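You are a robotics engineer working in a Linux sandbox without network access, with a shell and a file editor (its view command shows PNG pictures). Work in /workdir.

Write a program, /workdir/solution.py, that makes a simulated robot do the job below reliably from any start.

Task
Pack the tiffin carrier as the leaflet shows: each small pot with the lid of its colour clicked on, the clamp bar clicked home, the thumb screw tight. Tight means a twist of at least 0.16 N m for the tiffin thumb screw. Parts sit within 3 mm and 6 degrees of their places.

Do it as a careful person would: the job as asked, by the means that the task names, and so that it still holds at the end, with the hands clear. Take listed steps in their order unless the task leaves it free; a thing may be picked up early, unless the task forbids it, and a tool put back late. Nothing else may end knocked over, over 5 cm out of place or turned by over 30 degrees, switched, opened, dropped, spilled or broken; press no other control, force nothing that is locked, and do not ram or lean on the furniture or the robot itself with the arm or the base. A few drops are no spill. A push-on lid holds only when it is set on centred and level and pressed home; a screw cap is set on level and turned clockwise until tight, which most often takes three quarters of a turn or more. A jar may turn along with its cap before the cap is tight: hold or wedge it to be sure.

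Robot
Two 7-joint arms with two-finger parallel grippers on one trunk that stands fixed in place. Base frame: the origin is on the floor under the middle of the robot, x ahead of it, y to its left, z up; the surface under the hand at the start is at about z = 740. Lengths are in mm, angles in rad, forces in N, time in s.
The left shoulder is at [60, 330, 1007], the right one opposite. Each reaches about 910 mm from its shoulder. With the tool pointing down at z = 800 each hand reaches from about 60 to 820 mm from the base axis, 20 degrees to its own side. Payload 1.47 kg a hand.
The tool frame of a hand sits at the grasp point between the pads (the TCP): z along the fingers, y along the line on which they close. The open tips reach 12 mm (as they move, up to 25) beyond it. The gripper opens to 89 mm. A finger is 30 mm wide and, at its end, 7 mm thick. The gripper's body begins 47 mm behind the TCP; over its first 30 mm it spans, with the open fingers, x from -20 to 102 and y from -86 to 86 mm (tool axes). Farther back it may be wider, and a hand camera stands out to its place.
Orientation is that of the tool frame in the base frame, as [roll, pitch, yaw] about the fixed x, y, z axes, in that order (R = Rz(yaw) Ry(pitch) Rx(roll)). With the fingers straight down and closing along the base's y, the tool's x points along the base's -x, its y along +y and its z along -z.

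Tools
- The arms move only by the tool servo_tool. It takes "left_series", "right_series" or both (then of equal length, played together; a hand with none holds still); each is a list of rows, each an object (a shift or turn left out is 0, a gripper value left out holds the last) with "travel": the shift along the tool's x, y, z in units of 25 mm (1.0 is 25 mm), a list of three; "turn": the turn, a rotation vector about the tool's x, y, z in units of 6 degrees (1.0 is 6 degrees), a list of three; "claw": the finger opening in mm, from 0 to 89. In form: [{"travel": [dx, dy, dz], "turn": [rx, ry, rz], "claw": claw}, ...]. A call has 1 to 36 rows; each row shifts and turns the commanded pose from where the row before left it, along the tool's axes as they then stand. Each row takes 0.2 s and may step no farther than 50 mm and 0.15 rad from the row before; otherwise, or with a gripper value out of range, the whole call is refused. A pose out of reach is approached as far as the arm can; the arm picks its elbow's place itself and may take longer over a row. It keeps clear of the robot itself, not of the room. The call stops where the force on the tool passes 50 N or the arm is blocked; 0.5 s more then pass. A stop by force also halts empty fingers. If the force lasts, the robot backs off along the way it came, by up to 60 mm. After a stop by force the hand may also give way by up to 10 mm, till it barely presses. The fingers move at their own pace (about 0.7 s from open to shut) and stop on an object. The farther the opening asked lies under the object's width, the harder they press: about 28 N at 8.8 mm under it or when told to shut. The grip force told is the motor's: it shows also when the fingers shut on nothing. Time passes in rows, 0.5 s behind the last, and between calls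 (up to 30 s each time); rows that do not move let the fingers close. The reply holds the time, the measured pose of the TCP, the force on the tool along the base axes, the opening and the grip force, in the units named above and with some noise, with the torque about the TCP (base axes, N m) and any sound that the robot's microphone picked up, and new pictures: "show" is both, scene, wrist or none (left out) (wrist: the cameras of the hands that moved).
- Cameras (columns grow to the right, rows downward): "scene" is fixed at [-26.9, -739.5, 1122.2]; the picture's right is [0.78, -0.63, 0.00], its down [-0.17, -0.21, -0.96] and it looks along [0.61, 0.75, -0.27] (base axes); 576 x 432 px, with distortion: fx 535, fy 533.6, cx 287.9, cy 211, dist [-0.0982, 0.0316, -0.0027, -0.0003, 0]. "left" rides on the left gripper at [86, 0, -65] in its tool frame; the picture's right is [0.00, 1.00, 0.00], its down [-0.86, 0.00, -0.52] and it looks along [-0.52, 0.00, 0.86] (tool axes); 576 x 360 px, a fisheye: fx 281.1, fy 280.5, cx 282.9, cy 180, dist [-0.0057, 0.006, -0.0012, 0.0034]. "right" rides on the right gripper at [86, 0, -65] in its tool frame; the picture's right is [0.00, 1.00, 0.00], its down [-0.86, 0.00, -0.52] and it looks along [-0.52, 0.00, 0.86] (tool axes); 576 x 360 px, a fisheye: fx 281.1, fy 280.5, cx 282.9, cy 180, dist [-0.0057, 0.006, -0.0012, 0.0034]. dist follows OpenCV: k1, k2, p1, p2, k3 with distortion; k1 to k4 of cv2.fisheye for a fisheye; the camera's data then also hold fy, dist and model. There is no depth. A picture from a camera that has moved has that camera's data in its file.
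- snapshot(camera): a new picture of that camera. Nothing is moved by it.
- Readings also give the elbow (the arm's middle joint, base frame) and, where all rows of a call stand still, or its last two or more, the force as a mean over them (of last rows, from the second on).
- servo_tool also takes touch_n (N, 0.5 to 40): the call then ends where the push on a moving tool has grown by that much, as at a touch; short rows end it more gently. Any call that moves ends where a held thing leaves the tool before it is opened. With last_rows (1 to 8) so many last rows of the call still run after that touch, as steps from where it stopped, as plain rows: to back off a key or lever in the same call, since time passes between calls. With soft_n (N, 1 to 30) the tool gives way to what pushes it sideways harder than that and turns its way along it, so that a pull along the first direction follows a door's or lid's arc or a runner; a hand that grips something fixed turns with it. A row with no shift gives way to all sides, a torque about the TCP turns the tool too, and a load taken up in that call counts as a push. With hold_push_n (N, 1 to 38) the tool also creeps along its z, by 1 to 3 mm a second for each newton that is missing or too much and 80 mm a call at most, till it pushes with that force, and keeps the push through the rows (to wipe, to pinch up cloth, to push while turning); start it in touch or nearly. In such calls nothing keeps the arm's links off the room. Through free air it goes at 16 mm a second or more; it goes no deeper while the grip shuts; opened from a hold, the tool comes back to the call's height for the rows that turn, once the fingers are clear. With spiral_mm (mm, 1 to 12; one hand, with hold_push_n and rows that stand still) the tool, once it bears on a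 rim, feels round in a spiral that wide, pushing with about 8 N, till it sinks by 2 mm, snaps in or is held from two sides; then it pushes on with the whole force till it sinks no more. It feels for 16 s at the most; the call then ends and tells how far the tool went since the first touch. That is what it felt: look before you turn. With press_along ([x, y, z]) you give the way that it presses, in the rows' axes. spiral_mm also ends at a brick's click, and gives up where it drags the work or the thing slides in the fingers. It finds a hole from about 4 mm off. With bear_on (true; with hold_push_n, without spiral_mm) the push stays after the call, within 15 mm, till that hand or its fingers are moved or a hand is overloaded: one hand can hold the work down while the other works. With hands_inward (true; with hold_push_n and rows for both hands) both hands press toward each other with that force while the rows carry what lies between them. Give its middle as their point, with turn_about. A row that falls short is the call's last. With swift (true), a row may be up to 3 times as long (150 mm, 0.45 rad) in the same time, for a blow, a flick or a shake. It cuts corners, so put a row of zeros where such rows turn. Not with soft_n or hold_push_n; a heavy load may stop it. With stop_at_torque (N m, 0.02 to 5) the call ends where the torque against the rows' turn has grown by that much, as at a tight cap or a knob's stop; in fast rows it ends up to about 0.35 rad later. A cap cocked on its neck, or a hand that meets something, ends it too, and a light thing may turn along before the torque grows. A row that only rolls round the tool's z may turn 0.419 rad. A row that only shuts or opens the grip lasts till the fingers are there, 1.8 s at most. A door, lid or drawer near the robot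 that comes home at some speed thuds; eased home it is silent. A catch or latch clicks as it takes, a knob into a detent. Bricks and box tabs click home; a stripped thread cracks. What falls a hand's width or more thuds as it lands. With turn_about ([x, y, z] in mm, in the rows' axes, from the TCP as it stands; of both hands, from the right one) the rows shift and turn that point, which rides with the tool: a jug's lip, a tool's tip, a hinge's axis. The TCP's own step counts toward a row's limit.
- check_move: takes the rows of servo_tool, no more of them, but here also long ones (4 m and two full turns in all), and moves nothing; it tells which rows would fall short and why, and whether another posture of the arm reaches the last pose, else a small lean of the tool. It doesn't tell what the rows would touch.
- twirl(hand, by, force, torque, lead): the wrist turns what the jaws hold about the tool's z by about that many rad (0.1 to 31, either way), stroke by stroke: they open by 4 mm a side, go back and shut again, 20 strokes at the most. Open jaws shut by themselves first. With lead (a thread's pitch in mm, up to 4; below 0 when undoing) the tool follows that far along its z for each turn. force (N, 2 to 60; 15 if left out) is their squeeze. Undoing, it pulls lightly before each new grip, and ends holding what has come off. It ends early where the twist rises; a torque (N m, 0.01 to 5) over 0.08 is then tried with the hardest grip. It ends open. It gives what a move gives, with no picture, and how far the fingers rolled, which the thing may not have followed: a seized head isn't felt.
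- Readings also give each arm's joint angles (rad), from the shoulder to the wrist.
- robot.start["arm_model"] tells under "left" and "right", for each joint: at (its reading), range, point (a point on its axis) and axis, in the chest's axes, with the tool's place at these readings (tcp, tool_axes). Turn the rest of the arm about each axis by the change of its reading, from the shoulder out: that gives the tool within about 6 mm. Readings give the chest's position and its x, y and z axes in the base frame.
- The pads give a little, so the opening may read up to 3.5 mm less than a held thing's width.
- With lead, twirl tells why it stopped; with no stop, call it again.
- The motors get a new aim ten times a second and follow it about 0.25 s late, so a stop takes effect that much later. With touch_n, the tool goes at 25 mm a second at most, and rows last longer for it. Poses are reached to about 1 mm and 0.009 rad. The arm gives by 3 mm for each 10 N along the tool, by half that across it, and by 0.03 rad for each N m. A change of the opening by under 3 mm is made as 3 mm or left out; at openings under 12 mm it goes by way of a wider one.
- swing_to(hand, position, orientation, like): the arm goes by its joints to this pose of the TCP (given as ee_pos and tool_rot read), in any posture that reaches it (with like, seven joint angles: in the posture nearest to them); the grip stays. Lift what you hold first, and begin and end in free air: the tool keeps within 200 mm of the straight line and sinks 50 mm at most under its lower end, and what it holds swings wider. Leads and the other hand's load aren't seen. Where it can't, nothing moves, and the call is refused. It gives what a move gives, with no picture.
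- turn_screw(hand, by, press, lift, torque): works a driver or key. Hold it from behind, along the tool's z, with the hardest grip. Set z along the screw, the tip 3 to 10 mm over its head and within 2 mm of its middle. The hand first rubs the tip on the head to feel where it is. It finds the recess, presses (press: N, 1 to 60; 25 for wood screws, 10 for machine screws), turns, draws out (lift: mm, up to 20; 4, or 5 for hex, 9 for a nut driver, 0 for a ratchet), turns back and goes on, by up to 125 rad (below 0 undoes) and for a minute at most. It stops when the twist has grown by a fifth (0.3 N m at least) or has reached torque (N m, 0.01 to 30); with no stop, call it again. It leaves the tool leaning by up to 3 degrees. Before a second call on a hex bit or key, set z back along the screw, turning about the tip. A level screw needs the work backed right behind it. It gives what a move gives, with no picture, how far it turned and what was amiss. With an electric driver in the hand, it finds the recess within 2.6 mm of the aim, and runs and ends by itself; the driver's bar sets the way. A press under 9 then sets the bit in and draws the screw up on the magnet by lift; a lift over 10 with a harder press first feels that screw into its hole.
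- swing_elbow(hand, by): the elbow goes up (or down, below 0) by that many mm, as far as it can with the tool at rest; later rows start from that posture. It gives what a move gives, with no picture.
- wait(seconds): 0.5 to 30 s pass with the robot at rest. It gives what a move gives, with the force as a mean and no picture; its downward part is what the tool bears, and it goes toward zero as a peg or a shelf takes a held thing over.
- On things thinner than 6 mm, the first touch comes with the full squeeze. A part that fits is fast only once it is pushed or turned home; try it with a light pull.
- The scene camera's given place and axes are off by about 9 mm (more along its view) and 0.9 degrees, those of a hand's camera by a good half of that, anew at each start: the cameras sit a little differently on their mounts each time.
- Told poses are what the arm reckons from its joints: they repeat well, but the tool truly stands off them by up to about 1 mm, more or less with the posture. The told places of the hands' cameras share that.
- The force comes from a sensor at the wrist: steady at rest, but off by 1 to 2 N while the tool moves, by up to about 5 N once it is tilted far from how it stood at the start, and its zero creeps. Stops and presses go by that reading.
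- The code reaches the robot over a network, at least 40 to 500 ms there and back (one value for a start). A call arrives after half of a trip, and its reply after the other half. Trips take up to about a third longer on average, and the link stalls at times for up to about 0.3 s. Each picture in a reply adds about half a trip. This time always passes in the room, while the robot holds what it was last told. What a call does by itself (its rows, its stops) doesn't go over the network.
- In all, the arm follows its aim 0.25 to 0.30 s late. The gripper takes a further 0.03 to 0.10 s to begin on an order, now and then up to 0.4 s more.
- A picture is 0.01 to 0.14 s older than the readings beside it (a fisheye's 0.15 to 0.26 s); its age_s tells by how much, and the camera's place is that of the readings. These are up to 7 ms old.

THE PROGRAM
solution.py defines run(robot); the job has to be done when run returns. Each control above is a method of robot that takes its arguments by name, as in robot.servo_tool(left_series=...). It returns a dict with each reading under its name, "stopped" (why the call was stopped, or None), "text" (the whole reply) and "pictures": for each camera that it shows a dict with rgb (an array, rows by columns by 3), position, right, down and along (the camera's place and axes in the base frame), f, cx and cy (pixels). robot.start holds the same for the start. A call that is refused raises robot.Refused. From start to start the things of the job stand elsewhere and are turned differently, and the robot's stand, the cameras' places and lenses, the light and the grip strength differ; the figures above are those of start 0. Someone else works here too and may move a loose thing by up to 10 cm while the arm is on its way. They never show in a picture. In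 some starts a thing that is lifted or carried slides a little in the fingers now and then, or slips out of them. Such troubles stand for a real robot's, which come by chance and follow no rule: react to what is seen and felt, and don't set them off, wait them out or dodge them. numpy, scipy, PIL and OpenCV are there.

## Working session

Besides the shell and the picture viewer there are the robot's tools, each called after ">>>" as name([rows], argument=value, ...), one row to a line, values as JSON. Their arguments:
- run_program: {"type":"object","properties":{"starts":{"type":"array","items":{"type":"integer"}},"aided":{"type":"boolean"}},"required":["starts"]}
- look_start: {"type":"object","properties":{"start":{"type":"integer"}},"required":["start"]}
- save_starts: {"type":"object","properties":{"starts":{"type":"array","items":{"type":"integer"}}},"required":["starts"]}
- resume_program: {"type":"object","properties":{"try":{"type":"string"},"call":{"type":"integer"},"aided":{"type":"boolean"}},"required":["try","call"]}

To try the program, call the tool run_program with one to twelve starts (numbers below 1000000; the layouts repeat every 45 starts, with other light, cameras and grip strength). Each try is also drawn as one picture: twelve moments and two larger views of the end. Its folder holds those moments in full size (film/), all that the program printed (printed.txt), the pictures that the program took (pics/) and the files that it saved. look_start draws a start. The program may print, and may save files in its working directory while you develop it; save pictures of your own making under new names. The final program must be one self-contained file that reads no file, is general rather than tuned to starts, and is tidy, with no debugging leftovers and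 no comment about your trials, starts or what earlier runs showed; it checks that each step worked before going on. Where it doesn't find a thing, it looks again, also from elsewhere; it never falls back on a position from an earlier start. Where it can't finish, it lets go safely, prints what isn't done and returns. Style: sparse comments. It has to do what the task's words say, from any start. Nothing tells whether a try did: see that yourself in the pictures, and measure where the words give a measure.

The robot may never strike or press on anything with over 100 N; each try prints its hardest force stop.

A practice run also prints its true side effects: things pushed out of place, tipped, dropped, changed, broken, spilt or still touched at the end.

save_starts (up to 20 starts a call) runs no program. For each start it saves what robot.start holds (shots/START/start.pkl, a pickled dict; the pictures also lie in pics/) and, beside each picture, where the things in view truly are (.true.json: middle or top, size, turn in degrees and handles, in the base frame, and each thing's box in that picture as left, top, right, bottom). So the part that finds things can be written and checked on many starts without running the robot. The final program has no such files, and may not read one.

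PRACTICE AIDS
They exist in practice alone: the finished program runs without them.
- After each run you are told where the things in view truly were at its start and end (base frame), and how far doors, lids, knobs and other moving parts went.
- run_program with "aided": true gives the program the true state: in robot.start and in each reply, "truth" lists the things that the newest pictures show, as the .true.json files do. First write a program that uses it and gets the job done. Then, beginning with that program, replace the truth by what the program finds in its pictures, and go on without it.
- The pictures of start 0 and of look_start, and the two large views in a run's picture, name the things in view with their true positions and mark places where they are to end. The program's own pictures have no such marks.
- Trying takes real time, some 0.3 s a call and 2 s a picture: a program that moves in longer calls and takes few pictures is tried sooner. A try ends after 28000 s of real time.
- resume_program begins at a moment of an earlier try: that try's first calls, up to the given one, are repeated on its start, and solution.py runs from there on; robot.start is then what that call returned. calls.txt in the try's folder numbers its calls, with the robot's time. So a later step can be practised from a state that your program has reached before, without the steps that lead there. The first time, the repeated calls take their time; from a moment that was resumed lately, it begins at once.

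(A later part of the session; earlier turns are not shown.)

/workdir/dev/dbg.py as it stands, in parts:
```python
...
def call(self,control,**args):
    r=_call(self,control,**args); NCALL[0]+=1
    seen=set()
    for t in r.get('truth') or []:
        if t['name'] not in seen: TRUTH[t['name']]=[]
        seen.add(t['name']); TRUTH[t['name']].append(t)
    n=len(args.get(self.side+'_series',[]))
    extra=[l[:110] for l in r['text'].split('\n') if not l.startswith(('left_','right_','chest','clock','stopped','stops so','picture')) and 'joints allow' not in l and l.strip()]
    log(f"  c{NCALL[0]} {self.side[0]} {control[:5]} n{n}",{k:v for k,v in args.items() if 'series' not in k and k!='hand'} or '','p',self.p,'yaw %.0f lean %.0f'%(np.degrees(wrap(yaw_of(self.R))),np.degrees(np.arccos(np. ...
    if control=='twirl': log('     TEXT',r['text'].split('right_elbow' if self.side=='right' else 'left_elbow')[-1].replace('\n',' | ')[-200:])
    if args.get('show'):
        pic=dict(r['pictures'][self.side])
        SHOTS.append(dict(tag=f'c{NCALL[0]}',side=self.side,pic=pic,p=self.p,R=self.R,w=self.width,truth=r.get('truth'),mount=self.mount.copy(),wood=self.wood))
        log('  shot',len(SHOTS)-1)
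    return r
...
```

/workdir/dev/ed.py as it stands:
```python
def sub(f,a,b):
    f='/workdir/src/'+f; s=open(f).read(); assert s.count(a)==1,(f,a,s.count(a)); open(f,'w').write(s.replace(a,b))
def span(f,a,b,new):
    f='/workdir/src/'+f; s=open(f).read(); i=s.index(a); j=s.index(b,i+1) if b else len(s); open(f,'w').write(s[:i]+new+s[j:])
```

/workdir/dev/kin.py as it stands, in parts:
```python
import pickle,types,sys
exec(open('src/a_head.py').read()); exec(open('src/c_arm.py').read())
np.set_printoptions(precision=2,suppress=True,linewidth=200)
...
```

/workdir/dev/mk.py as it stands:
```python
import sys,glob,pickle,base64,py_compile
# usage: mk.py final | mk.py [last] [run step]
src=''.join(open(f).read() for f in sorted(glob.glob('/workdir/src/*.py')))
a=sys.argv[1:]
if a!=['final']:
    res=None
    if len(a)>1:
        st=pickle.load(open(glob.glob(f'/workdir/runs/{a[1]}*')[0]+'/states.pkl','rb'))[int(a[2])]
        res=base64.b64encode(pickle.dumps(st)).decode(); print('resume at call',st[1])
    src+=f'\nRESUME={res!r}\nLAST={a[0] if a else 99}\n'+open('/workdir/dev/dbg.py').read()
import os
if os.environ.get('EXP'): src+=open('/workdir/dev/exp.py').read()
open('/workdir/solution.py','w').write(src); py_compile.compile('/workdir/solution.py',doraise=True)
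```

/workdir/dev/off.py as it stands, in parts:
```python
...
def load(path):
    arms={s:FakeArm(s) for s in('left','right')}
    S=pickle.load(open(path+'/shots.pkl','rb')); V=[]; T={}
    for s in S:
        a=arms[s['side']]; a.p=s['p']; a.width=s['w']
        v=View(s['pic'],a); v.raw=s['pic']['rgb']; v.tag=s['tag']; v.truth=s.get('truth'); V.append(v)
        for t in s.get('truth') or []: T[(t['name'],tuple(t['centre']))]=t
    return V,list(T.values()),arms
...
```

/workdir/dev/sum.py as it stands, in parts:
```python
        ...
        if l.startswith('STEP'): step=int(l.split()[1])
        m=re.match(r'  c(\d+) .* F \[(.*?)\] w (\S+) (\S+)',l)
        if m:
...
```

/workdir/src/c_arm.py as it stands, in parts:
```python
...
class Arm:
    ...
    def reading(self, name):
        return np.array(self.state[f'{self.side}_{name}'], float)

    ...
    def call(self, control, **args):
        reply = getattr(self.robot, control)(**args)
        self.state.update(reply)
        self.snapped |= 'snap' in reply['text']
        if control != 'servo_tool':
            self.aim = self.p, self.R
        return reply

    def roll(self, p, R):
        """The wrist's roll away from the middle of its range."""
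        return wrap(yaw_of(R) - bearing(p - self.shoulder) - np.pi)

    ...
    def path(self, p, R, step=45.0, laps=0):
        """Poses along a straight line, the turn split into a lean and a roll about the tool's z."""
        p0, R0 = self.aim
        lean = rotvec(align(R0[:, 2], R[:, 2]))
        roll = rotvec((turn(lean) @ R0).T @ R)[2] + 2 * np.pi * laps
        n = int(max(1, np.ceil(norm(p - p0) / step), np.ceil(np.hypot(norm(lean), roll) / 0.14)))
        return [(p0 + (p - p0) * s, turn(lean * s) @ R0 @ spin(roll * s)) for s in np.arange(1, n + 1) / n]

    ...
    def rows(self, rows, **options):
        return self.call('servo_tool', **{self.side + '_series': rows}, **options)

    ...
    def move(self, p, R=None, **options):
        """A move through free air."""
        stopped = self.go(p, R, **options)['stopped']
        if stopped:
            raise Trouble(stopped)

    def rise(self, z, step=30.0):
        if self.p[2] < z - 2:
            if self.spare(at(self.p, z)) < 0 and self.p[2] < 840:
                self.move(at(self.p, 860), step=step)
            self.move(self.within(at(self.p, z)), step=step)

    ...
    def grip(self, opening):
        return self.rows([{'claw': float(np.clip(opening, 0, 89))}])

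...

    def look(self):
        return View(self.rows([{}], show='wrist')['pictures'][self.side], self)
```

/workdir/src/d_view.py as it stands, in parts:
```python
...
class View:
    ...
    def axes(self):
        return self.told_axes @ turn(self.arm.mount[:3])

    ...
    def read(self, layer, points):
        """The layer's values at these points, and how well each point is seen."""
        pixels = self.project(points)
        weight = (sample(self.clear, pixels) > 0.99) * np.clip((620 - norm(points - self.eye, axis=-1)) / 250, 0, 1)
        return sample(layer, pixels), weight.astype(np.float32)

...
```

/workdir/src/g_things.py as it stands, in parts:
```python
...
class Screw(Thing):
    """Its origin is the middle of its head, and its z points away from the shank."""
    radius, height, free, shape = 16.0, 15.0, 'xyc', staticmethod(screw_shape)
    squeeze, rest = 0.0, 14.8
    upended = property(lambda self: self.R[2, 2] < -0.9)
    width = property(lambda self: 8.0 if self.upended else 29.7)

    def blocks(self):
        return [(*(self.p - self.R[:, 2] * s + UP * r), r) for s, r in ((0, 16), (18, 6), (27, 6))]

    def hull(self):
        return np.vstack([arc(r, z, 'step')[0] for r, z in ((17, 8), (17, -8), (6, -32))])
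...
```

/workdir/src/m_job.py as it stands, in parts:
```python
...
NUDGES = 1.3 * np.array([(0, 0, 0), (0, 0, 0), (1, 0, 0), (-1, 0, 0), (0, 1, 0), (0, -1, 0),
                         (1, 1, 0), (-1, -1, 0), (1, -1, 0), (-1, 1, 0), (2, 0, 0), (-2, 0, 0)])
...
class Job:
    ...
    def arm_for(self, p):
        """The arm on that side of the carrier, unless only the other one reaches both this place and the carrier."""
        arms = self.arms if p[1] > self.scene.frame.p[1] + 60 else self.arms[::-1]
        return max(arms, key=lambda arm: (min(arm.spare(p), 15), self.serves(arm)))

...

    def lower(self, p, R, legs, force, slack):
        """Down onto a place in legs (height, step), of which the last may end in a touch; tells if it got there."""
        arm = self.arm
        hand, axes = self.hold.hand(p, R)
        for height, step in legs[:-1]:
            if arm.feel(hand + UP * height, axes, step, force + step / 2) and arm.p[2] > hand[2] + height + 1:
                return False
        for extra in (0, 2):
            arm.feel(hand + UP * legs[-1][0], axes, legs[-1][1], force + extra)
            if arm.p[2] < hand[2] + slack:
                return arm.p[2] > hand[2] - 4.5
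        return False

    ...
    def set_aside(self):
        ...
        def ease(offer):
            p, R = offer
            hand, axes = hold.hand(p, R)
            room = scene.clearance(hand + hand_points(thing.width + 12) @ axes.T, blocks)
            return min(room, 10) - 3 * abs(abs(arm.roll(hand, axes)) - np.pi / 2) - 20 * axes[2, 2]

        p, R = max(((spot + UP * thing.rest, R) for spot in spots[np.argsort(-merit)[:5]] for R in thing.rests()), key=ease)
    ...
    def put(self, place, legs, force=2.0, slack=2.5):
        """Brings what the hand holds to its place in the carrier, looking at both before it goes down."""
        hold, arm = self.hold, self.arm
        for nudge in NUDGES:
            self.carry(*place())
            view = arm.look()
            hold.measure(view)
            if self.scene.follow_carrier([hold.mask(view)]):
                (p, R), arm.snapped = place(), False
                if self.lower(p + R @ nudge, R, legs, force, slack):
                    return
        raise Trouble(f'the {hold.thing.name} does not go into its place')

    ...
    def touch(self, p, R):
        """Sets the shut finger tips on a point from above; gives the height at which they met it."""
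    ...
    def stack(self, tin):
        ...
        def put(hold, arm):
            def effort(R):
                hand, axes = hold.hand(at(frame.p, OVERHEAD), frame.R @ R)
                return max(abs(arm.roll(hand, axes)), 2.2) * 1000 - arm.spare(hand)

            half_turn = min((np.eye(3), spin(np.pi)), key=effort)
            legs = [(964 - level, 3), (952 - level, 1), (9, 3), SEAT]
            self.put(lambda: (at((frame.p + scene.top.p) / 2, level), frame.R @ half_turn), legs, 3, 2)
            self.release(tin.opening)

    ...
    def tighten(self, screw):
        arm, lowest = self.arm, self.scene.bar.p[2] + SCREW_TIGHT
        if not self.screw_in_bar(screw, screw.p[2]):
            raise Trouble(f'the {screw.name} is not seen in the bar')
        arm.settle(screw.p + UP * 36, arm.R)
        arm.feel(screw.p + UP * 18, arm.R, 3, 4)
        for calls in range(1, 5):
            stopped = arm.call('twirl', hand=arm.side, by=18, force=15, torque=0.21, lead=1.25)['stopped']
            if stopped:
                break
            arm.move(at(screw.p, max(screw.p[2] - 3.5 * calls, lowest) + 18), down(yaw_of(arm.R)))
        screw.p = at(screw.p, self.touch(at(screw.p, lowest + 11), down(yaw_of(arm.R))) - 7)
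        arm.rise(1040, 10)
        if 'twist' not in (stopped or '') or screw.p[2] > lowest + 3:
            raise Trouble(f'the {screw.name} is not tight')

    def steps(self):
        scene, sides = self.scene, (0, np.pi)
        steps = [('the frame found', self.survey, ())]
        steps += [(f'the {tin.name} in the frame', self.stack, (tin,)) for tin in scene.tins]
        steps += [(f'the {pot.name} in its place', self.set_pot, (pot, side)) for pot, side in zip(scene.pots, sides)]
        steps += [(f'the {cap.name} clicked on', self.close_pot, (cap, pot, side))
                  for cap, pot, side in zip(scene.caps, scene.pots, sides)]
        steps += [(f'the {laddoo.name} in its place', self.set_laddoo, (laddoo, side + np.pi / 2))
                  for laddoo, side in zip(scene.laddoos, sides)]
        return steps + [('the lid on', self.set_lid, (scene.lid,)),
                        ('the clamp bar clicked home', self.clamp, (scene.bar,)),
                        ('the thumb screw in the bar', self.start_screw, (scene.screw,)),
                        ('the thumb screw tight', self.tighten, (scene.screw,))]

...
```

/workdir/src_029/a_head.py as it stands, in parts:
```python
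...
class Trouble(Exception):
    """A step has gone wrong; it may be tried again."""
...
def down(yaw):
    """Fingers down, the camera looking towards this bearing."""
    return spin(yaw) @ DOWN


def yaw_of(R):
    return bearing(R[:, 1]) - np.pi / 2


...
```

```bash
cd /workdir && cat > /tmp/e.py <<'E'
import sys; sys.path.insert(0,'/workdir/dev')
from ed import *
sub('g_things.py',"""    radius, height, free, shape = 16.0, 15.0, 'xyc', staticmethod(screw_shape)
""","""    radius, height, free, shape, slid = 16.0, 15.0, 'xyc', staticmethod(screw_shape), 'xyz'
""")
sub('m_job.py',"""            return min(room, 10) - 3 * abs(abs(arm.roll(hand, axes)) - np.pi / 2) - 20 * axes[2, 2]
""","""            roll, next_roll = (abs(each.roll(hand, axes)) for each in (arm, self.arm_for(p)))
            return min(room, 10) - 30 * max(roll - 2.3, 0) - 3 * abs(next_roll - np.pi / 2) - 20 * axes[2, 2]
""")
sub('m_job.py',"""        for nudge in NUDGES:
""","""        for tried, nudge in enumerate(NUDGES):
""")
sub('m_job.py',"legs, force, slack):\n                    return","legs, force, slack + tried / 8):\n                    return")
sub('m_job.py',"frame.R @ half_turn), legs, 3, 2)","frame.R @ half_turn), legs, 3, 1)")
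sub('c_arm.py',"""    def look(self):""","""    def twist(self, torque):
        \"\"\"Grips and rolls clockwise in small steps till this twist is felt, then lets go; tells whether it was.\"\"\"
        opening, rest = self.width, self.reading('torque')[2]
        self.grip(0)
        for _ in range(45):
            self.rows([{'turn': [0, 0, 0.15]}, {}, {}])
            felt = self.reading('torque')[2] - rest
            if felt >= torque:
                break
        self.grip(opening)
        self.aim = self.p, self.R
        return felt >= torque

    def look(self):""")
span('m_job.py',"        for calls in range(1, 5):","    def steps(self):","""        for calls in range(1, 5):
            stopped = arm.call('twirl', hand=arm.side, by=18, force=15, torque=0.12, lead=1.25)['stopped']
            if stopped:
                break
            arm.move(at(screw.p, max(screw.p[2] - 3.5 * calls, lowest) + 18), down(yaw_of(arm.R)))
        tight = 'twist' in (stopped or '') and arm.twist(0.22)
        screw.p = at(screw.p, self.touch(at(screw.p, lowest + 11), down(yaw_of(arm.R))) - 7)
        arm.rise(1040, 10)
        if not tight or screw.p[2] > lowest + 3:
            raise Trouble(f'the {screw.name} is not tight')

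""")
E
python3 /tmp/e.py && python3 - <<'E'
s=open('/workdir/dev/dbg.py').read()
s=s.replace("'F',self.force,'w'","'F',self.force,'T%.2f'%self.reading('torque')[2],'w'")
open('/workdir/dev/dbg.py','w').write(s)
s=open('/workdir/dev/sum.py').read()
s=s.replace(r"F \[(.*?)\] w (\S+) (\S+)",r"F \[(.*?)\] (?:T\S+ )?w (\S+) (\S+)")
open('/workdir/dev/sum.py','w').write(s)
E
python3 dev/mk.py
```

```text
(no output)
```

>>> run_program(starts=[5,9,11,12,13], aided=true)

```text
start 5: the program ran to its end; ended at 1024 s after 433 calls; force stops 0; side effects: none; picture: runs/034_start5/film.png
truly, at the start (base frame, mm): rice tin middle [568.0, 250.0, 774.0], turned 17.0 degrees; dal tin middle [552.0, 432.0, 774.0], turned -95.0 degrees; egg curry tin middle [405.0, 516.0, 774.0], turned 97.0 degrees; divided tin middle [321.0, 242.0, 774.0], turned 89.0 degrees; chutney pot middle [378.0, -64.0, 764.0], turned 123.0 degrees; laddoo middle [441.0, -259.0, 768.0], turned -140.0 degrees; pickle pot middle [421.0, -200.0, 764.0], turned 151.0 degrees; laddoo middle [322.0, -245.0, 768.0], turned -24.0 degrees; tiffin lid middle [612.0, -82.0, 765.0], turned -131.0 degrees; chutney pot lid middle [333.0, 111.0, 758.0], turned 171.0 degrees; pickle pot lid middle [384.0, 6.0, 758.0], turned -81.0 degrees; tiffin clamp bar middle [535.0, -255.0, 770.0], turned -90.0 degrees; tiffin thumb screw middle [304.0, -297.0, 767.0], turned 8.0 degrees; tiffin frame middle [500.0, 90.0, 856.0], turned -90.0 degrees; tiffin parts board middle [450.0, 90.0, 757.0], turned -90.0 degrees
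truly, at the end (base frame, mm): rice tin middle [499.0, 90.0, 780.0], turned 89.0 degrees; dal tin middle [499.0, 90.0, 820.0], turned -91.0 degrees; egg curry tin middle [500.0, 91.0, 860.0], turned 90.0 degrees; divided tin middle [499.0, 91.0, 900.0], turned 89.0 degrees; chutney pot middle [532.0, 89.0, 895.0], turned 79.0 degrees; laddoo middle [499.0, 126.0, 899.0], turned -62.0 degrees; pickle pot middle [466.0, 91.0, 895.0], turned 120.0 degrees; laddoo middle [499.0, 57.0, 899.0], turned 44.0 degrees; tiffin lid middle [499.0, 91.0, 931.0], turned 179.0 degrees; chutney pot lid middle [532.0, 89.0, 904.0], turned 118.0 degrees; pickle pot lid middle [466.0, 91.0, 904.0], turned -61.0 degrees; tiffin clamp bar middle [499.0, 90.0, 957.0], turned -90.0 degrees; tiffin thumb screw middle [499.0, 90.0, 964.0], turned -49.0 degrees
  !! set_aside
steps done 15 calls 433 shots 92 1043s

start 9: the program ran to its end; ended at 1016 s after 438 calls; force stops 0; side effects: none; picture: runs/034_start9/film.png
truly, at the start (base frame, mm): rice tin middle [554.0, 209.0, 774.0], turned -98.0 degrees; dal tin middle [499.0, 439.0, 774.0], turned 65.0 degrees; egg curry tin middle [298.0, 414.0, 774.0], turned 8.0 degrees; divided tin middle [288.0, 221.0, 774.0], turned -177.0 degrees; chutney pot middle [283.0, -384.0, 764.0], turned 27.0 degrees; laddoo middle [273.0, -19.0, 768.0], turned -164.0 degrees; pickle pot middle [302.0, 94.0, 764.0], turned -72.0 degrees; laddoo middle [431.0, -369.0, 768.0], turned -127.0 degrees; tiffin lid middle [461.0, -131.0, 765.0], turned 83.0 degrees; chutney pot lid middle [244.0, 41.0, 758.0], turned -13.0 degrees; pickle pot lid middle [358.0, -67.0, 758.0], turned -106.0 degrees; tiffin clamp bar middle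 [485.0, -305.0, 770.0], turned -90.0 degrees; tiffin thumb screw middle [365.0, -315.0, 767.0], turned -101.0 degrees; tiffin frame middle [450.0, 40.0, 856.0], turned -90.0 degrees; tiffin parts board middle [400.0, 40.0, 757.0], turned -90.0 degrees; tiffin leaflet middle [738.0, 38.0, 873.0], turned -91.0 degrees
truly, at the end (base frame, mm): rice tin middle [449.0, 38.0, 780.0], turned -90.0 degrees; dal tin middle [450.0, 37.0, 820.0], turned 90.0 degrees; egg curry tin middle [450.0, 37.0, 860.0], turned -90.0 degrees; divided tin middle [450.0, 37.0, 900.0], turned -89.0 degrees; chutney pot middle [484.0, 37.0, 895.0], turned 37.0 degrees; laddoo middle [451.0, 71.0, 899.0], turned -124.0 degrees; pickle pot middle [417.0, 35.0, 895.0], turned -121.0 degrees; laddoo middle [451.0, 3.0, 899.0], turned -38.0 degrees; tiffin lid middle [451.0, 37.0, 931.0], turned 63.0 degrees; chutney pot lid middle [484.0, 37.0, 904.0], turned -73.0 degrees; pickle pot lid middle [417.0, 35.0, 904.0], turned -106.0 degrees; tiffin clamp bar middle [450.0, 38.0, 957.0], turned -90.0 degrees; tiffin thumb screw middle [450.0, 38.0, 964.0], turned -53.0 degrees
  !! TROUBLE 136 stopped in row 4 (left hand): the held thing left the tool; the commanded pose is now the measured o
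Trouble: stopped in row 4 (left hand): the held thing left the tool; the commanded pose is now the measured one
steps done 15 calls 438 shots 99 1095s

start 11: the program ran to its end; ended at 1253 s after 498 calls; force stops 0; side effects: none; picture: runs/034_start11/film.png
truly, at the start (base frame, mm): rice tin middle [485.0, 265.0, 774.0], turned -90.0 degrees; dal tin middle [512.0, 416.0, 774.0], turned -176.0 degrees; egg curry tin middle [320.0, 440.0, 774.0], turned -90.0 degrees; divided tin middle [294.0, 262.0, 774.0], turned 93.0 degrees; chutney pot middle [342.0, 29.0, 764.0], turned -108.0 degrees; laddoo middle [356.0, 129.0, 768.0], turned 166.0 degrees; pickle pot middle [291.0, -33.0, 764.0], turned 136.0 degrees; laddoo middle [253.0, 106.0, 768.0], turned -82.0 degrees; tiffin lid middle [544.0, -89.0, 765.0], turned -142.0 degrees; chutney pot lid middle [260.0, -147.0, 758.0], turned -91.0 degrees; pickle pot lid middle [268.0, -298.0, 758.0], turned -8.0 degrees; tiffin clamp bar middle [485.0, -255.0, 770.0], turned -90.0 degrees; tiffin thumb screw middle [419.0, -182.0, 767.0], turned 90.0 degrees; tiffin frame middle [450.0, 90.0, 856.0], turned -90.0 degrees; tiffin parts board middle [400.0, 90.0, 757.0], turned -90.0 degrees
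truly, at the end (base frame, mm): rice tin middle [448.0, 88.0, 780.0], turned 88.0 degrees; dal tin middle [448.0, 88.0, 820.0], turned 87.0 degrees; egg curry tin middle [448.0, 87.0, 860.0], turned -92.0 degrees; divided tin middle [448.0, 88.0, 900.0], turned 88.0 degrees; laddoo middle [447.0, 122.0, 899.0], turned -16.0 degrees; pickle pot middle [415.0, 88.0, 895.0], turned 119.0 degrees; laddoo middle [449.0, 52.0, 900.0], turned -154.0 degrees; tiffin lid middle [448.0, 88.0, 931.0], turned -173.0 degrees; chutney pot lid middle [481.0, 87.0, 904.0], turned -133.0 degrees; pickle pot lid middle [415.0, 88.0, 904.0], turned -9.0 degrees; tiffin clamp bar middle [448.0, 90.0, 957.0], turned -92.0 degrees; tiffin thumb screw middle [448.0, 90.0, 964.0], turned -75.0 degrees
  !! TROUBLE 329 the first laddoo does not sit in its place
Trouble: the first laddoo does not sit in its place
  !! set_aside
  !! TROUBLE 350 stopped in row 6 (right hand): the held thing left the tool; the commanded pose is now the measured 
Trouble: stopped in row 6 (right hand): the held thing left the tool; the commanded pose is now the measured one
steps done 15 calls 498 shots 104 1331s

start 12: the program ran to its end; ended at 966 s after 448 calls; force stops 0; side effects: none; picture: runs/034_start12/film.png
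truly, at the start (base frame, mm): rice tin middle [541.0, 214.0, 774.0], turned 145.0 degrees; dal tin middle [533.0, 425.0, 774.0], turned 81.0 degrees; egg curry tin middle [324.0, 372.0, 774.0], turned 11.0 degrees; divided tin middle [320.0, 215.0, 774.0], turned -90.0 degrees; chutney pot middle [410.0, -249.0, 764.0], turned -76.0 degrees; laddoo middle [318.0, -238.0, 768.0], turned 35.0 degrees; pickle pot middle [425.0, -371.0, 764.0], turned 123.0 degrees; laddoo middle [256.0, -291.0, 768.0], turned -2.0 degrees; tiffin lid middle [535.0, -142.0, 765.0], turned -5.0 degrees; chutney pot lid middle [256.0, -165.0, 758.0], turned 114.0 degrees; pickle pot lid middle [259.0, -13.0, 758.0], turned 82.0 degrees; tiffin clamp bar middle [485.0, -305.0, 770.0], turned -90.0 degrees; tiffin thumb screw middle [313.0, -10.0, 767.0], turned 0.0 degrees; tiffin frame middle [450.0, 40.0, 856.0], turned -90.0 degrees; tiffin parts board middle [400.0, 40.0, 757.0], turned -90.0 degrees; tiffin leaflet middle [777.0, -6.0, 873.0], turned -87.0 degrees
truly, at the end (base frame, mm): rice tin middle [449.0, 39.0, 780.0], turned 89.0 degrees; dal tin middle [449.0, 39.0, 820.0], turned 89.0 degrees; egg curry tin middle [449.0, 39.0, 860.0], turned 89.0 degrees; divided tin middle [449.0, 39.0, 900.0], turned -91.0 degrees; chutney pot middle [483.0, 39.0, 895.0], turned -85.0 degrees; laddoo middle [449.0, 74.0, 899.0], turned 114.0 degrees; pickle pot middle [415.0, 39.0, 895.0], turned 122.0 degrees; laddoo middle [448.0, 4.0, 899.0], turned 75.0 degrees; tiffin lid middle [448.0, 39.0, 931.0], turned -25.0 degrees; chutney pot lid middle [483.0, 39.0, 904.0], turned 75.0 degrees; pickle pot lid middle [415.0, 39.0, 904.0], turned 70.0 degrees; tiffin clamp bar middle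 [450.0, 40.0, 957.0], turned -91.0 degrees; tiffin thumb screw middle [450.0, 40.0, 964.0], turned -56.0 degrees
  !! hunt rice tin
steps done 15 calls 448 shots 95 1065s

start 13: the program ran to its end; ended at 1043 s after 422 calls; force stops 0; side effects: none; picture: runs/034_start13/film.png
truly, at the start (base frame, mm): rice tin middle [506.0, 270.0, 774.0], turned 169.0 degrees; dal tin middle [549.0, 442.0, 774.0], turned -171.0 degrees; egg curry tin middle [327.0, 483.0, 772.0], turned -143.0 degrees; divided tin middle [310.0, 169.0, 774.0], turned 93.0 degrees; chutney pot middle [290.0, -233.0, 764.0], turned -109.0 degrees; laddoo middle [311.0, -388.0, 768.0], turned 1.0 degrees; pickle pot middle [257.0, -122.0, 764.0], turned 87.0 degrees; laddoo middle [350.0, -252.0, 768.0], turned -114.0 degrees; tiffin lid middle [513.0, -146.0, 765.0], turned -86.0 degrees; chutney pot lid middle [265.0, 46.0, 758.0], turned 98.0 degrees; pickle pot lid middle [409.0, -367.0, 758.0], turned 11.0 degrees; tiffin clamp bar middle [485.0, -305.0, 770.0], turned -90.0 degrees; tiffin thumb screw middle [254.0, -363.0, 767.0], turned 92.0 degrees; tiffin frame middle [450.0, 40.0, 856.0], turned -90.0 degrees; tiffin parts board middle [400.0, 40.0, 757.0], turned -90.0 degrees
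truly, at the end (base frame, mm): rice tin middle [448.0, 39.0, 780.0], turned 89.0 degrees; dal tin middle [448.0, 39.0, 820.0], turned -92.0 degrees; egg curry tin middle [448.0, 39.0, 860.0], turned 88.0 degrees; divided tin middle [448.0, 40.0, 900.0], turned 89.0 degrees; chutney pot middle [483.0, 39.0, 895.0], turned -125.0 degrees; laddoo middle [449.0, 75.0, 899.0], turned 72.0 degrees; pickle pot middle [412.0, 40.0, 895.0], turned 63.0 degrees; laddoo middle [448.0, 6.0, 899.0], turned -36.0 degrees; tiffin lid middle [448.0, 40.0, 932.0], turned -107.0 degrees; chutney pot lid middle [483.0, 39.0, 904.0], turned 40.0 degrees; pickle pot lid middle [412.0, 40.0, 904.0], turned 8.0 degrees; tiffin clamp bar middle [449.0, 40.0, 957.0], turned -91.0 degrees; tiffin thumb screw middle [449.0, 40.0, 964.0], turned -77.0 degrees
  !! TROUBLE 312 the second laddoo does not sit in its place
Trouble: the second laddoo does not sit in its place
steps done 15 calls 422 shots 93 1097s
```

```bash
cd /workdir && python3 dev/sum.py 034; for s in 13 11 5; do echo == $s; grep "compartment\|STEP [5-9]\|STEP 10\|take .*pot lid.* 89[0-9]\.\|hold .*laddoo\|lower" runs/034_start$s/log.txt | awk '/STEP 5/{f=1} /STEP 11/{f=0} f' | cut -c1-150 | head -42; done
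```

```text
034_start11 grip 4 snap 7:21 8:22 12:19 | 5:off@167 9:gone@281(first) 9:off@303 9:blocked@314 9:blocked@319 9:off@329 9:TROUBLE@329 9:near[0.5 -2.6 0.] 10:aside@345 10:reach@347 10:TROUBLE@350 10:reach@351 10:reach@352 12:blocked@424 12:blocked@429
034_start12 grip 5 snap 7:25 8:15 12:18 | 1:gone@54(rice) 1:hunt@54 9:off@292 10:near[0.1 1.6 0.]
034_start13 grip 6 snap 7:22 8:20 12:17 | 10:off@296 10:off@312 10:TROUBLE@312 10:near[1.5 1.8 0.] 13:gone@378(thumb)
034_start5 grip 5 snap 7:16 8:12 12:19 | 10:near[-1.1 1.2 0.] 13:aside@375
034_start9 grip 10 snap 7:19 8:15 12:14 | 4:gone@125(divid) 4:TROUBLE@136 5:gone@164(pickl) 12:blocked@355 12:blocked@360 12:blocked@365 12:blocked@370
== 13
STEP 5 the pickle pot in its place
    lower True want [414.5  39.5 883.3] got [414.4  39.8 882.9]
    compartment True [ 0.5 -0.4  0. ] [415.   38.9 883.3] err [ 0.  -1.1  0.3] dyaw 0.0 tilt 0/0
STEP 6 the chutney pot in its place
    lower True want [481.   38.8 883.3] got [481.2  38.5 882.8]
    compartment True [ 0.7 -0.8  0. ] [481.2  37.9 883.3] err [-0.8 -1.1  0.3] dyaw 0.0 tilt 0/0
STEP 7 the pickle pot lid clicked on
    lower True want [415.   38.9 899.3] got [415.1  38.6 899.6]
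    take pickle pot lid [415.2  38.7 899.3] err [ 0.2 -0.3  0.1] dyaw 0.0 tilt 0/0 sc 0.98 n 81
STEP 8 the chutney pot lid clicked on
    lower True want [481.2  37.9 899.3] got [481.4  37.5 899. ]
    take chutney pot lid [481.4  37.5 899.3] err [-0.6 -0.5  0.1] dyaw 0.0 tilt 0/0 sc 0.60 n 81
STEP 9 the first laddoo in its place
    hold first laddoo [-0.5  0.1 37. ] ax [0.1 0.1] [447.8   4.  971.4] err [-0.1 -1.  -0.6] dyaw 0.0 tilt 0/0
    lower True want [447.2   4.7 883.3] got [447.3   4.4 884.7]
    compartment True [ 0.4 -1.   0. ] [447.8   3.4 883.3] err [-0.2 -0.6  0.3] dyaw 0.0 tilt 0/0
STEP 10 the second laddoo in its place
    hold second laddoo [-0.2  0.1 36.5] ax [ 0.1 -0.1] [446.7  71.2 972.1] err [-0.3 -1.8 -0.9] dyaw 0.0 tilt 0/0
    lower True want [448.1  71.6 883.3] got [447.9  71.9 884.3]
    compartment False [0.1 2.1 0. ] [448.5  72.4 883.3] err [-0.5 -1.6  0.3] dyaw 0.0 tilt 0/0
    hold second laddoo [ 0.7  0.2 39.1] ax [ 0.4 -0.1] [448.9  71.6 971. ] err [-0.1 -1.4 -1. ] dyaw 0.0 tilt 0/0
    lower True want [448.4  73.  883.3] got [449.   73.5 885.5]
    compartment False [1.5 2.  0. ] [449.9  74.  883.3] err [ 0.9 -1.   0.3] dyaw 0.0 tilt 0/0
STEP 10 the second laddoo in its place
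    compartment True [1.5 1.8 0. ] [449.8  74.1 883.3] err [ 0.8 -0.9  0.3] dyaw 0.0 tilt 0/0
    lower True want [448.3  39.8 918.3] got [448.1  39.9 919.5]
    lower True want [448.7  38.9 950. ] got [449.2  39.6 950.3]
    lower True want [449.2  38.9 983.5] got [448.4  38.4 981.4]
== 11
STEP 5 the pickle pot in its place
    lower True want [415.2  88.8 883.3] got [416.   88.2 883.2]
    compartment False [ 2.  -0.9  0. ] [416.1  88.  883.3] err [-0.9  0.   0.3] dyaw 0.0 tilt 0/0
    lower True want [414.3  88.7 883.3] got [413.7  89.5 883.3]
    compartment True [0.  0.2 0. ] [414.1  89.2 883.3] err [-0.9  0.2  0.3] dyaw 0.0 tilt 0/0
STEP 6 the chutney pot in its place
    lower True want [480.7  89.5 883.3] got [480.6  88.9 882.8]
    compartment True [ 0.6 -0.4  0. ] [480.5  89.  883.3] err [-0.5  0.   0.3] dyaw 0.0 tilt 0/0
STEP 7 the pickle pot lid clicked on
    lower True want [414.1  89.2 899.3] got [414.6  89.3 899.5]
    take pickle pot lid [414.5  89.1 899.3] err [-0.5  0.1  0.1] dyaw 0.0 tilt 0/0 sc 1.00 n 81
STEP 8 the chutney pot lid clicked on
    lower True want [480.5  89.  899.3] got [480.9  89.2 899.6]
    take chutney pot lid [480.4  89.1 899.3] err [-0.6  0.1  0.1] dyaw 0.0 tilt 0/0 sc 0.65 n 81
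STEP 9 the first laddoo in its place
    hold first laddoo [-1.  0. 37.] ax [ 0.2 -0. ] [447.5  55.1 972. ] err [-0.6  1.1 -1. ] dyaw 0.0 tilt 0/44
    lower True want [447.8  53.4 883.3] got [447.7  53.4 885.9]
    compartment False [-1.8 -1.4  0. ] [446.1  52.5 883.3] err [-0.9 -0.5 -0.7] dyaw 0.0 tilt 0/37
    hold first laddoo [-1.6  0.2 40. ] ax [ 0.  -0.2] [448.1  54.  971.5] err [-0.9  1.  -1.5] dyaw 0.0 tilt 0/38
    lower False want [448.3  53.  883.3] got [448.6  53.3 905. ]
    hold first laddoo [-1.   0.3 40. ] ax [ 0.  -0.2] [448.   52.1 972.6] err [-1.   1.2 -0.4] dyaw 0.0 tilt 0/36
    lower False want [448.5  52.6 883.3] got [448.4  52.2 905.6]
    hold first laddoo [-1.   0.3 40. ] ax [ 0.  -0.2] [447.7  51.8 972.1] err [-0.4  0.8 -0.9] dyaw 0.0 tilt 0/36
    lower True want [448.4  53.8 883.3] got [448.7  53.3 884.9]
    compartment False [ 0.5 -2.6  0. ] [449.5  51.3 883.3] err [-0.5 -0.7 -0.7] dyaw 0.0 tilt 0/37
STEP 9 the first laddoo in its place
    compartment True [ 0.5 -2.6  0. ] [449.5  51.3 883.3] err [-0.5 -0.7 -0.7] dyaw 0.0 tilt 0/37
STEP 10 the second laddoo in its place
STEP 10 the second laddoo in its place
    hold second laddoo [-0.8  0.2 37.4] ax [0.1 0. ] [448.1 121.6 972.3] err [ 0.1  0.6 -0.7] dyaw 0.0 tilt 0/0
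    lower True want [448.3 121.1 883.3] got [448.3 121.9 886. ]
    compartment True [-1.1  0.9  0. ] [447.  121.1 883.3] err [-0.  -0.9  0.3] dyaw 0.0 tilt 0/0
    lower True want [448.6  88.  918.3] got [448.3  88.1 919.5]
    lower False want [449.   88.7 950. ] got [448.8  88.8 962.3]
    lower False want [449.   88.7 950. ] got [448.9  88.7 962.3]
    lower True want [449.1  90.  950. ] got [449.4  90.1 951.4]
    lower True want [448.3  90.8 983.5] got [448.6  90.1 983. ]
== 5
STEP 5 the pickle pot in its place
    lower True want [467.3  89.7 883.3] got [467.3  89.5 882.9]
    compartment True [ 0.4 -0.2  0. ] [467.6  89.6 883.3] err [0.6 0.6 0.3] dyaw 0.0 tilt 0/0
STEP 6 the chutney pot in its place
    lower True want [533.6  88.4 883.3] got [532.8  89.1 883.2]
    compartment True [-0.7  0.3  0. ] [532.9  88.8 883.3] err [-0.1 -0.2  0.3] dyaw 0.0 tilt 0/0
STEP 7 the pickle pot lid clicked on
    lower True want [467.6  89.6 899.3] got [468.1  90.3 899.1]
    take pickle pot lid [467.8  90.3 899.3] err [0.8 0.3 0.1] dyaw 0.0 tilt 0/0 sc 0.99 n 81
STEP 8 the chutney pot lid clicked on
    lower True want [532.9  88.8 899.3] got [533.3  88.9 899.1]
    take chutney pot lid [532.4  89.  899.3] err [-0.6 -0.   0.1] dyaw 0.0 tilt 0/0 sc 0.73 n 81
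STEP 9 the first laddoo in its place
    hold first laddoo [ 0.1 -0.1 36.8] ax [0.2 0.1] [499.4  55.5 971.1] err [-0.6 -0.5  0.1] dyaw 0.0 tilt 0/0
    lower True want [499.3  54.4 883.3] got [499.7  54.4 885.3]
    compartment True [ 0.5 -1.1  0. ] [499.8  54.3 883.3] err [-0.2  0.3  0.3] dyaw 0.0 tilt 0/0
STEP 10 the second laddoo in its place
    hold second laddoo [-0.6  0.1 36.8] ax [0.4 0. ] [501.3 121.9 969.3] err [ 0.2 -0.1  0.3] dyaw 0.0 tilt 0/0
    lower True want [500.5 122.7 883.3] got [500.2 123.8 885.3]
    compartment True [-1.1  1.2  0. ] [499.7 125.8 883.3] err [-0.3 -0.2  0.3] dyaw 0.0 tilt 0/0
    lower True want [499.9  90.8 918.3] got [500.4  91.2 918.2]
    lower True want [499.6  89.6 950. ] got [499.7  89.9 951.9]
    lower True want [ 330.2 -213.1  766.8] got [ 330.7 -213.2  767.1]
    lower True want [500.   89.8 983.5] got [499.   89.4 984.8]
```

```bash
cd /workdir && cat > dev/tr.py <<'E'
import sys,pickle,glob
import numpy as np
# positions of the small things relative to the divided tin, whenever they change
for run in sorted(r for a in sys.argv[1:] for r in glob.glob('runs/'+a+'*')):
    S=pickle.load(open(run+'/shots.pkl','rb')); last={}; out={}; tin=None
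    for s in S:
        T=s['truth'] or []
        for t in T:
            if t['name']=='divided tin' and t['centre'][2]>895 and t['centre'][2]<903: tin=t
        if tin is None: continue
        a=np.radians((tin['yaw']+90+90)%180-90); R=np.array([[np.cos(a),-np.sin(a)],[np.sin(a),np.cos(a)]])
        for t in T:
            if t['name'] in('pickle pot','chutney pot','laddoo') and 890<t['centre'][2]<903:
                d=(np.array(t['centre'][:2])-tin['centre'][:2])@R
                n=t['name'][:4]+('' if t['name']!='laddoo' else '+' if d[1]>0 else '-')
                cur='%.0f,%.0f'%tuple(d)
                if last.get(n)!=cur: out.setdefault(n,[]).append(s['tag']+':'+cur)
                last[n]=cur
    print(run[5:]); 
    for n,v in out.items(): print('   ',n,' '.join(v))
E
python3 dev/tr.py 034 032; awk '/STEP 10/{f=1} /STEP 11/{f=0} f' runs/034_start13/log.txt | grep "^  c" | cut -c1-175 | tail -32
```

```text
032_start10
    pick c173:-32,1 c255:-33,-1 c306:-32,-1 c327:-33,-1 c369:-33,-2
    chut c217:34,0 c273:35,0 c287:34,-1 c306:35,0 c327:34,-1 c369:34,-0 c410:35,-0
    ladd- c306:1,-34 c327:0,-34 c369:-0,-34 c410:1,-34
    ladd+ c327:-1,35 c343:-1,34 c369:-2,35 c410:-1,34
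032_start14
    pick c174:-32,0 c231:-33,-1 c283:-34,0 c304:-34,-1 c372:-33,-1 c423:-34,-1 c581:-34,-2
    chut c197:34,0 c265:34,-1 c581:34,-0
    ladd- c283:0,-33 c581:-0,-33
    ladd+ c304:0,35 c343:0,34 c581:-1,34
032_start15
    pick c201:-33,-1 c244:-32,-1 c257:-33,-2 c290:-33,-3 c308:-34,-2 c354:-34,-1 c396:-34,-2
    chut c223:33,1 c290:32,0 c308:32,1
    ladd- c308:-0,-33 c354:0,-33
    ladd+ c329:-2,34
032_start4
    pick c217:-33,-1 c275:-34,-0 c309:-34,1 c327:-33,0 c348:-34,0 c417:-34,-1
    chut c238:33,0 c275:33,-1 c293:32,-2 c309:32,-1 c327:32,0 c417:32,-1
    ladd- c327:0,-34
    ladd+ c348:0,35 c417:0,34
034_start11
    pick c167:-31,-1 c183:-33,0 c241:-33,-1 c277:-33,0 c312:-33,-1 c373:-33,-2 c404:-33,-1
    chut c204:33,0 c241:33,-1 c260:33,0 c312:32,1 c317:33,1 c329:32,1 c373:33,-0 c404:32,0
    ladd- c303:0,-34 c329:2,-35 c373:3,-36 c404:2,-36
    ladd+ c373:-2,34
034_start12
    pick c177:-33,-1 c237:-32,-1 c292:-33,-2 c303:-33,0 c358:-34,-1
    chut c198:33,-1 c237:34,-1 c271:33,-2 c292:33,-1 c303:35,2 c310:35,1 c332:34,2 c358:34,1
    ladd- c292:-1,-34 c310:1,-35 c332:1,-34 c358:1,-35 c400:-0,-35
    ladd+ c332:-1,35
034_start13
    pick c164:-33,-1 c222:-34,-3 c274:-35,1 c296:-35,0 c305:-35,-1 c341:-36,0
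    chut c185:34,-0 c256:33,-2 c274:35,1 c296:36,1 c305:36,-0 c312:36,1 c341:35,0
    ladd- c274:0,-34 c296:1,-34 c341:0,-34
    ladd+ c296:0,35 c341:1,35
034_start5
    pick c169:-33,-1 c212:-33,0 c280:-33,1 c301:-34,-1
    chut c191:33,1 c259:32,1 c280:32,0 c301:33,-0 c367:33,-1
    ladd- c280:0,-34 c301:1,-34 c327:-0,-34
    ladd+ c301:-1,35 c327:-2,35
034_start9
    pick c182:-33,1 c226:-33,-0 c241:-33,-1
    chut c203:33,-1 c241:34,-1 c259:34,0 c273:33,-1 c338:33,0
    ladd- c291:0,-34
    ladd+ c312:1,34 c338:2,34 c380:1,34
  c285 r servo n1  p [ 309.5 -388.6  788.5] yaw -160 lean 0 F [ 0.2 -0.6 -0.3] T0.00 w 32.5 3.4 q7 -0.5 E7,-334,1300  
  c286 r servo n4  p [ 309.2 -388.3  813.4] yaw -160 lean 0 F [ 0.  -0.2 -0.4] T0.01 w 32.5 3.6 q7 -0.5 E-26,-330,1292  
  c287 r servo n7  p [ 308.2 -387.9 1008.7] yaw -160 lean 0 F [ 0.2 -0.1 -0.5] T0.02 w 32.5 3.8 q7 -0.5 E-114,-322,1248  
  c288 r servo n17  p [ 446.5   71.9 1008.3] yaw -91 lean 0 F [ 0.  -0.4 -0.3] T-0.01 w 32.5 3.5 q7 -0.7 E169,-252,1273  
  c289 r servo n1 {'show': 'wrist'} p [ 446.6   71.4 1008.6] yaw -91 lean 0 F [ 0.3 -0.4 -0.2] T0.01 w 32.5 3.6 q7 -0.7 E169,-252,1273  
  c290 r servo n13 {'touch_n': 3.5} p [448.   71.7 969.3] yaw -91 lean 0 F [ 0.3 -0.6 -0.4] T0.01 w 32.5 3.4 q7 -0.7 E174,-250,1270  
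  c291 r servo n21 {'touch_n': 3.0} p [448.1  72.2 927.5] yaw -91 lean 0 F [-0.2 -0.6  0.1] T0.01 w 32.5 3.5 q7 -0.7 E182,-245,1265  
  c292 r servo n9 {'touch_n': 2} p [447.8  72.1 920.8] yaw -90 lean 0 F [ 0.  -0.3  0.1] T0.02 w 32.5 4.0 q7 -0.7 E183,-246,1264  
  c293 r servo n1  p [447.8  72.  920.9] yaw -90 lean 0 F [ 0.  -0.5  0.2] T0.01 w 35.9 0.0 q7 -0.7 E183,-246,1264  
  c294 r servo n7  p [448.3  71.7 995.2] yaw -90 lean 0 F [ 0.6 -0.8  0. ] T0.00 w 35.9 0.1 q7 -0.7 E170,-251,1271  
  c295 r servo n12  p [409.2  40.2 994.9] yaw -180 lean 0 F [ 0.2 -0.2 -0.1] T0.00 w 69.9 0.0 q7 0.8 E124,-273,1292  
  c296 r servo n1 {'show': 'wrist'} p [409.3  40.4 994.9] yaw -180 lean 0 F [ 0.3 -0.2  0.1] T0.00 w 69.9 0.1 q7 0.8 E124,-273,1292  
  c297 r servo n1  p [ 409.4   40.  1009.7] yaw -180 lean 0 F [ 0.3 -0.3  0.3] T0.01 w 69.9 0.1 q7 0.8 E123,-274,1292  
  c298 r servo n12  p [ 448.5   71.8 1009.5] yaw -90 lean 0 F [-0.3 -0.7  0.2] T0.01 w 35.9 0.1 q7 -0.7 E171,-251,1272  
  c299 r servo n6  p [447.8  72.  944.5] yaw -90 lean 0 F [-0.4 -0.3  0.3] T0.01 w 35.9 0.0 q7 -0.7 E179,-248,1266  
  c300 r servo n8 {'touch_n': 5} p [448.   71.9 920.5] yaw -90 lean 0 F [ 0.1 -0.3  0.4] T0.01 w 35.9 0.0 q7 -0.7 E183,-246,1264  
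  c301 r servo n1  p [448.   72.  920.8] yaw -90 lean 0 F [-0.1  0.   0. ] T0.00 w 31.2 0.4 q7 -0.7 E183,-246,1264 stopped in row 1 (right hand): the held thing left the tool;
  c302 r servo n7  p [447.7  71.7 946.2] yaw -90 lean 0 F [ 0.  -0.4 -0.7] T-0.01 w 31.2 1.3 q7 -0.7 E177,-250,1268  
  c303 r servo n3  p [ 447.6   71.3 1009.7] yaw -90 lean 0 F [ 0.2 -0.5 -0.4] T0.01 w 31.2 0.8 q7 -0.7 E169,-253,1273  
  c304 r servo n1  p [ 448.9   70.6 1010. ] yaw -90 lean 0 F [ 0.4 -0.1  0. ] T0.01 w 31.2 1.2 q7 -0.7 E169,-253,1273  
  c305 r servo n1 {'show': 'wrist'} p [ 448.8   70.7 1010.1] yaw -90 lean 0 F [ 0.   0.  -0.4] T0.00 w 31.2 1.0 q7 -0.7 E169,-253,1273  
  c306 r servo n13 {'touch_n': 3.5} p [448.2  72.  971.4] yaw -91 lean 0 F [ 0.  -0.7  0.1] T0.01 w 31.2 1.0 q7 -0.7 E173,-251,1271  
  c307 r servo n21 {'touch_n': 3.0} p [448.6  72.7 929.5] yaw -91 lean 0 F [ 0.1 -0.4  0.1] T0.01 w 31.2 1.3 q7 -0.7 E181,-247,1266  
  c308 r servo n9 {'touch_n': 2} p [448.8  72.6 924.6] yaw -91 lean 0 F [ 0.  -0.4  0. ] T0.02 w 31.2 1.5 q7 -0.7 E183,-246,1264  
  c309 r servo n1  p [448.7  72.6 924.7] yaw -91 lean 0 F [-0.5 -0.9  0.3] T0.02 w 35.9 0.0 q7 -0.7 E183,-246,1264  
  c310 r servo n6  p [448.3  72.7 995.9] yaw -91 lean 1 F [-0.1 -0.4  0.6] T0.01 w 35.9 0.1 q7 -0.7 E170,-253,1272  
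  c311 r servo n12  p [408.7  40.4 995. ] yaw -180 lean 0 F [ 0.  -0.6  0.4] T0.01 w 69.9 0.0 q7 0.8 E124,-274,1292  
  c312 r servo n1 {'show': 'wrist'} p [408.8  40.4 994.8] yaw -180 lean 0 F [-0.1 -0.3  0. ] T0.02 w 69.9 0.0 q7 0.8 E124,-274,1292  
  c313 r servo n2  p [ 408.4   40.3 1010.1] yaw -180 lean 0 F [-0.3 -0.4 -0.1] T0.00 w 69.9 0.1 q7 0.8 E121,-274,1292  
  c314 r servo n1  p [408.8  40.5 995.2] yaw -180 lean 0 F [ 0.  -0.4  0.7] T0.02 w 69.9 0.1 q7 0.8 E123,-274,1292  
  c315 r servo n1 {'show': 'wrist'} p [408.7  40.5 995.2] yaw -180 lean 0 F [-0.1 -0.4  0.7] T0.02 w 69.9 0.2 q7 0.8 E123,-274,1292  
  c316 r servo n2  p [ 408.7   40.4 1010.8] yaw -180 lean 0 F [-0.1 -0.3 -0.2] T0.01 w 69.9 0.0 q7 0.8 E122,-274,1293  
```

```bash
cd /workdir && cat > dev/mv.py <<'E'
import sys,pickle,glob
import numpy as np
# loose things that moved on the board between pictures
for run in sorted(r for a in sys.argv[1:] for r in glob.glob('runs/'+a+'*')):
    S=pickle.load(open(run+'/shots.pkl','rb')); last=[]; out=[]
    for s in S:
        for t in s['truth'] or []:
            c=np.array(t['centre'])
            if c[2]>800 or 'board' in t['name']: continue
            same=[x for x in last if x['name']==t['name']]
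            if len(same)<(2 if t['name']=='laddoo' else 1) and all(np.linalg.norm(x['c']-c)>3 for x in same): last.append(dict(name=t['name'],c=c,tilt=t['tilt'],tag=s['tag'])); continue
            x=min(same,key=lambda x:np.linalg.norm(x['c']-c))
            if (np.linalg.norm(x['c']-c)>2.5 or abs(x['tilt']-t['tilt'])>5) and not ('tin' in t['name'] and abs(c[2]-780)<1.5):
                out.append(f"{t['name']} {x['tag']}-{s['tag']} {(c-x['c']).astype(int)} tilt {x['tilt']}>{t['tilt']}")
            x.update(c=c,tilt=t['tilt'],tag=s['tag'])
    print(run[5:],'; '.join(out))
E
python3 dev/mv.py 034 032 031; grep -n "NOT THERE" -A6 runs/034_start12/log.txt | cut -c1-150 | head -20
```

```text
031_start2 pickle pot lid c185-c200 [-69   2   0] tilt 0>0
031_start3 laddoo c285-c339 [139 290   1] tilt 0>37
031_start4 
031_start6 rice tin c48-c62 [-66  38   0] tilt 13>0; tiffin thumb screw c48-c62 [2 2 0] tilt 90>90; divided tin c135-c137 [ -5 -50   0] tilt 0>0
032_start10 divided tin c122-c124 [ 54 -68   0] tilt 0>0; chutney pot c180-c196 [-55  36   0] tilt 0>0
032_start14 egg curry tin c98-c100 [ 47  54 -11] tilt 12>0; laddoo c290-c323 [ 57 337   0] tilt 0>0; tiffin thumb screw c427-c519 [ 89 237  12] tilt 66>66; tiffin thumb screw c523-c540 [-6 -2  0] tilt 66>66; tiffin thumb screw c546-c560 [ -6 -32   4] tilt 66>90
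032_start15 egg curry tin c102-c113 [-4 -1  0] tilt 0>0; tiffin thumb screw c400-c417 [ 94 117   7] tilt 180>90
032_start4 
034_start11 laddoo c279-c281 [37 63  2] tilt 0>44; laddoo c289-c355 [23 17 -2] tilt 44>0
034_start12 rice tin c52-c54 [-64  63   0] tilt 0>0
034_start13 
034_start5 tiffin thumb screw c54-c61 [-1  4  0] tilt 90>93; tiffin thumb screw c371-c385 [34 68 -1] tilt 93>90
034_start9 divided tin c123-c125 [ 53 -35   0] tilt 0>0; divided tin c132-c139 [2 4 0] tilt 0>0
116:    NOT THERE rice tin [540.5 214.1 752. ] err [ 63.5 -62.9   0.5] dyaw -0.1 tilt 0/0
117-    search ['rice tin'] missing ['rice tin']
118-  !! hunt rice tin
119-  c55 l servo n6  p [ 507.1  169.  1010.4] yaw 145 lean 0 F [0.2 0.  0.5] T0.00 w 19.6 0.1 q7 -0.3 E106,311,1300  
120-  c56 l servo n3  p [ 530.8  213.9 1030.3] yaw 166 lean 0 F [ 0.1 -0.1  0.5] T0.01 w 88.8 0.1 q7 0.0 E116,319,1298  
121-  c57 l servo n1 {'show': 'wrist'} p [ 530.6  213.9 1030.3] yaw 166 lean 0 F [0.2 0.  0.7] T0.01 w 88.8 0.1 q7 0.0 E116,319,1298  
122-  shot 21
```

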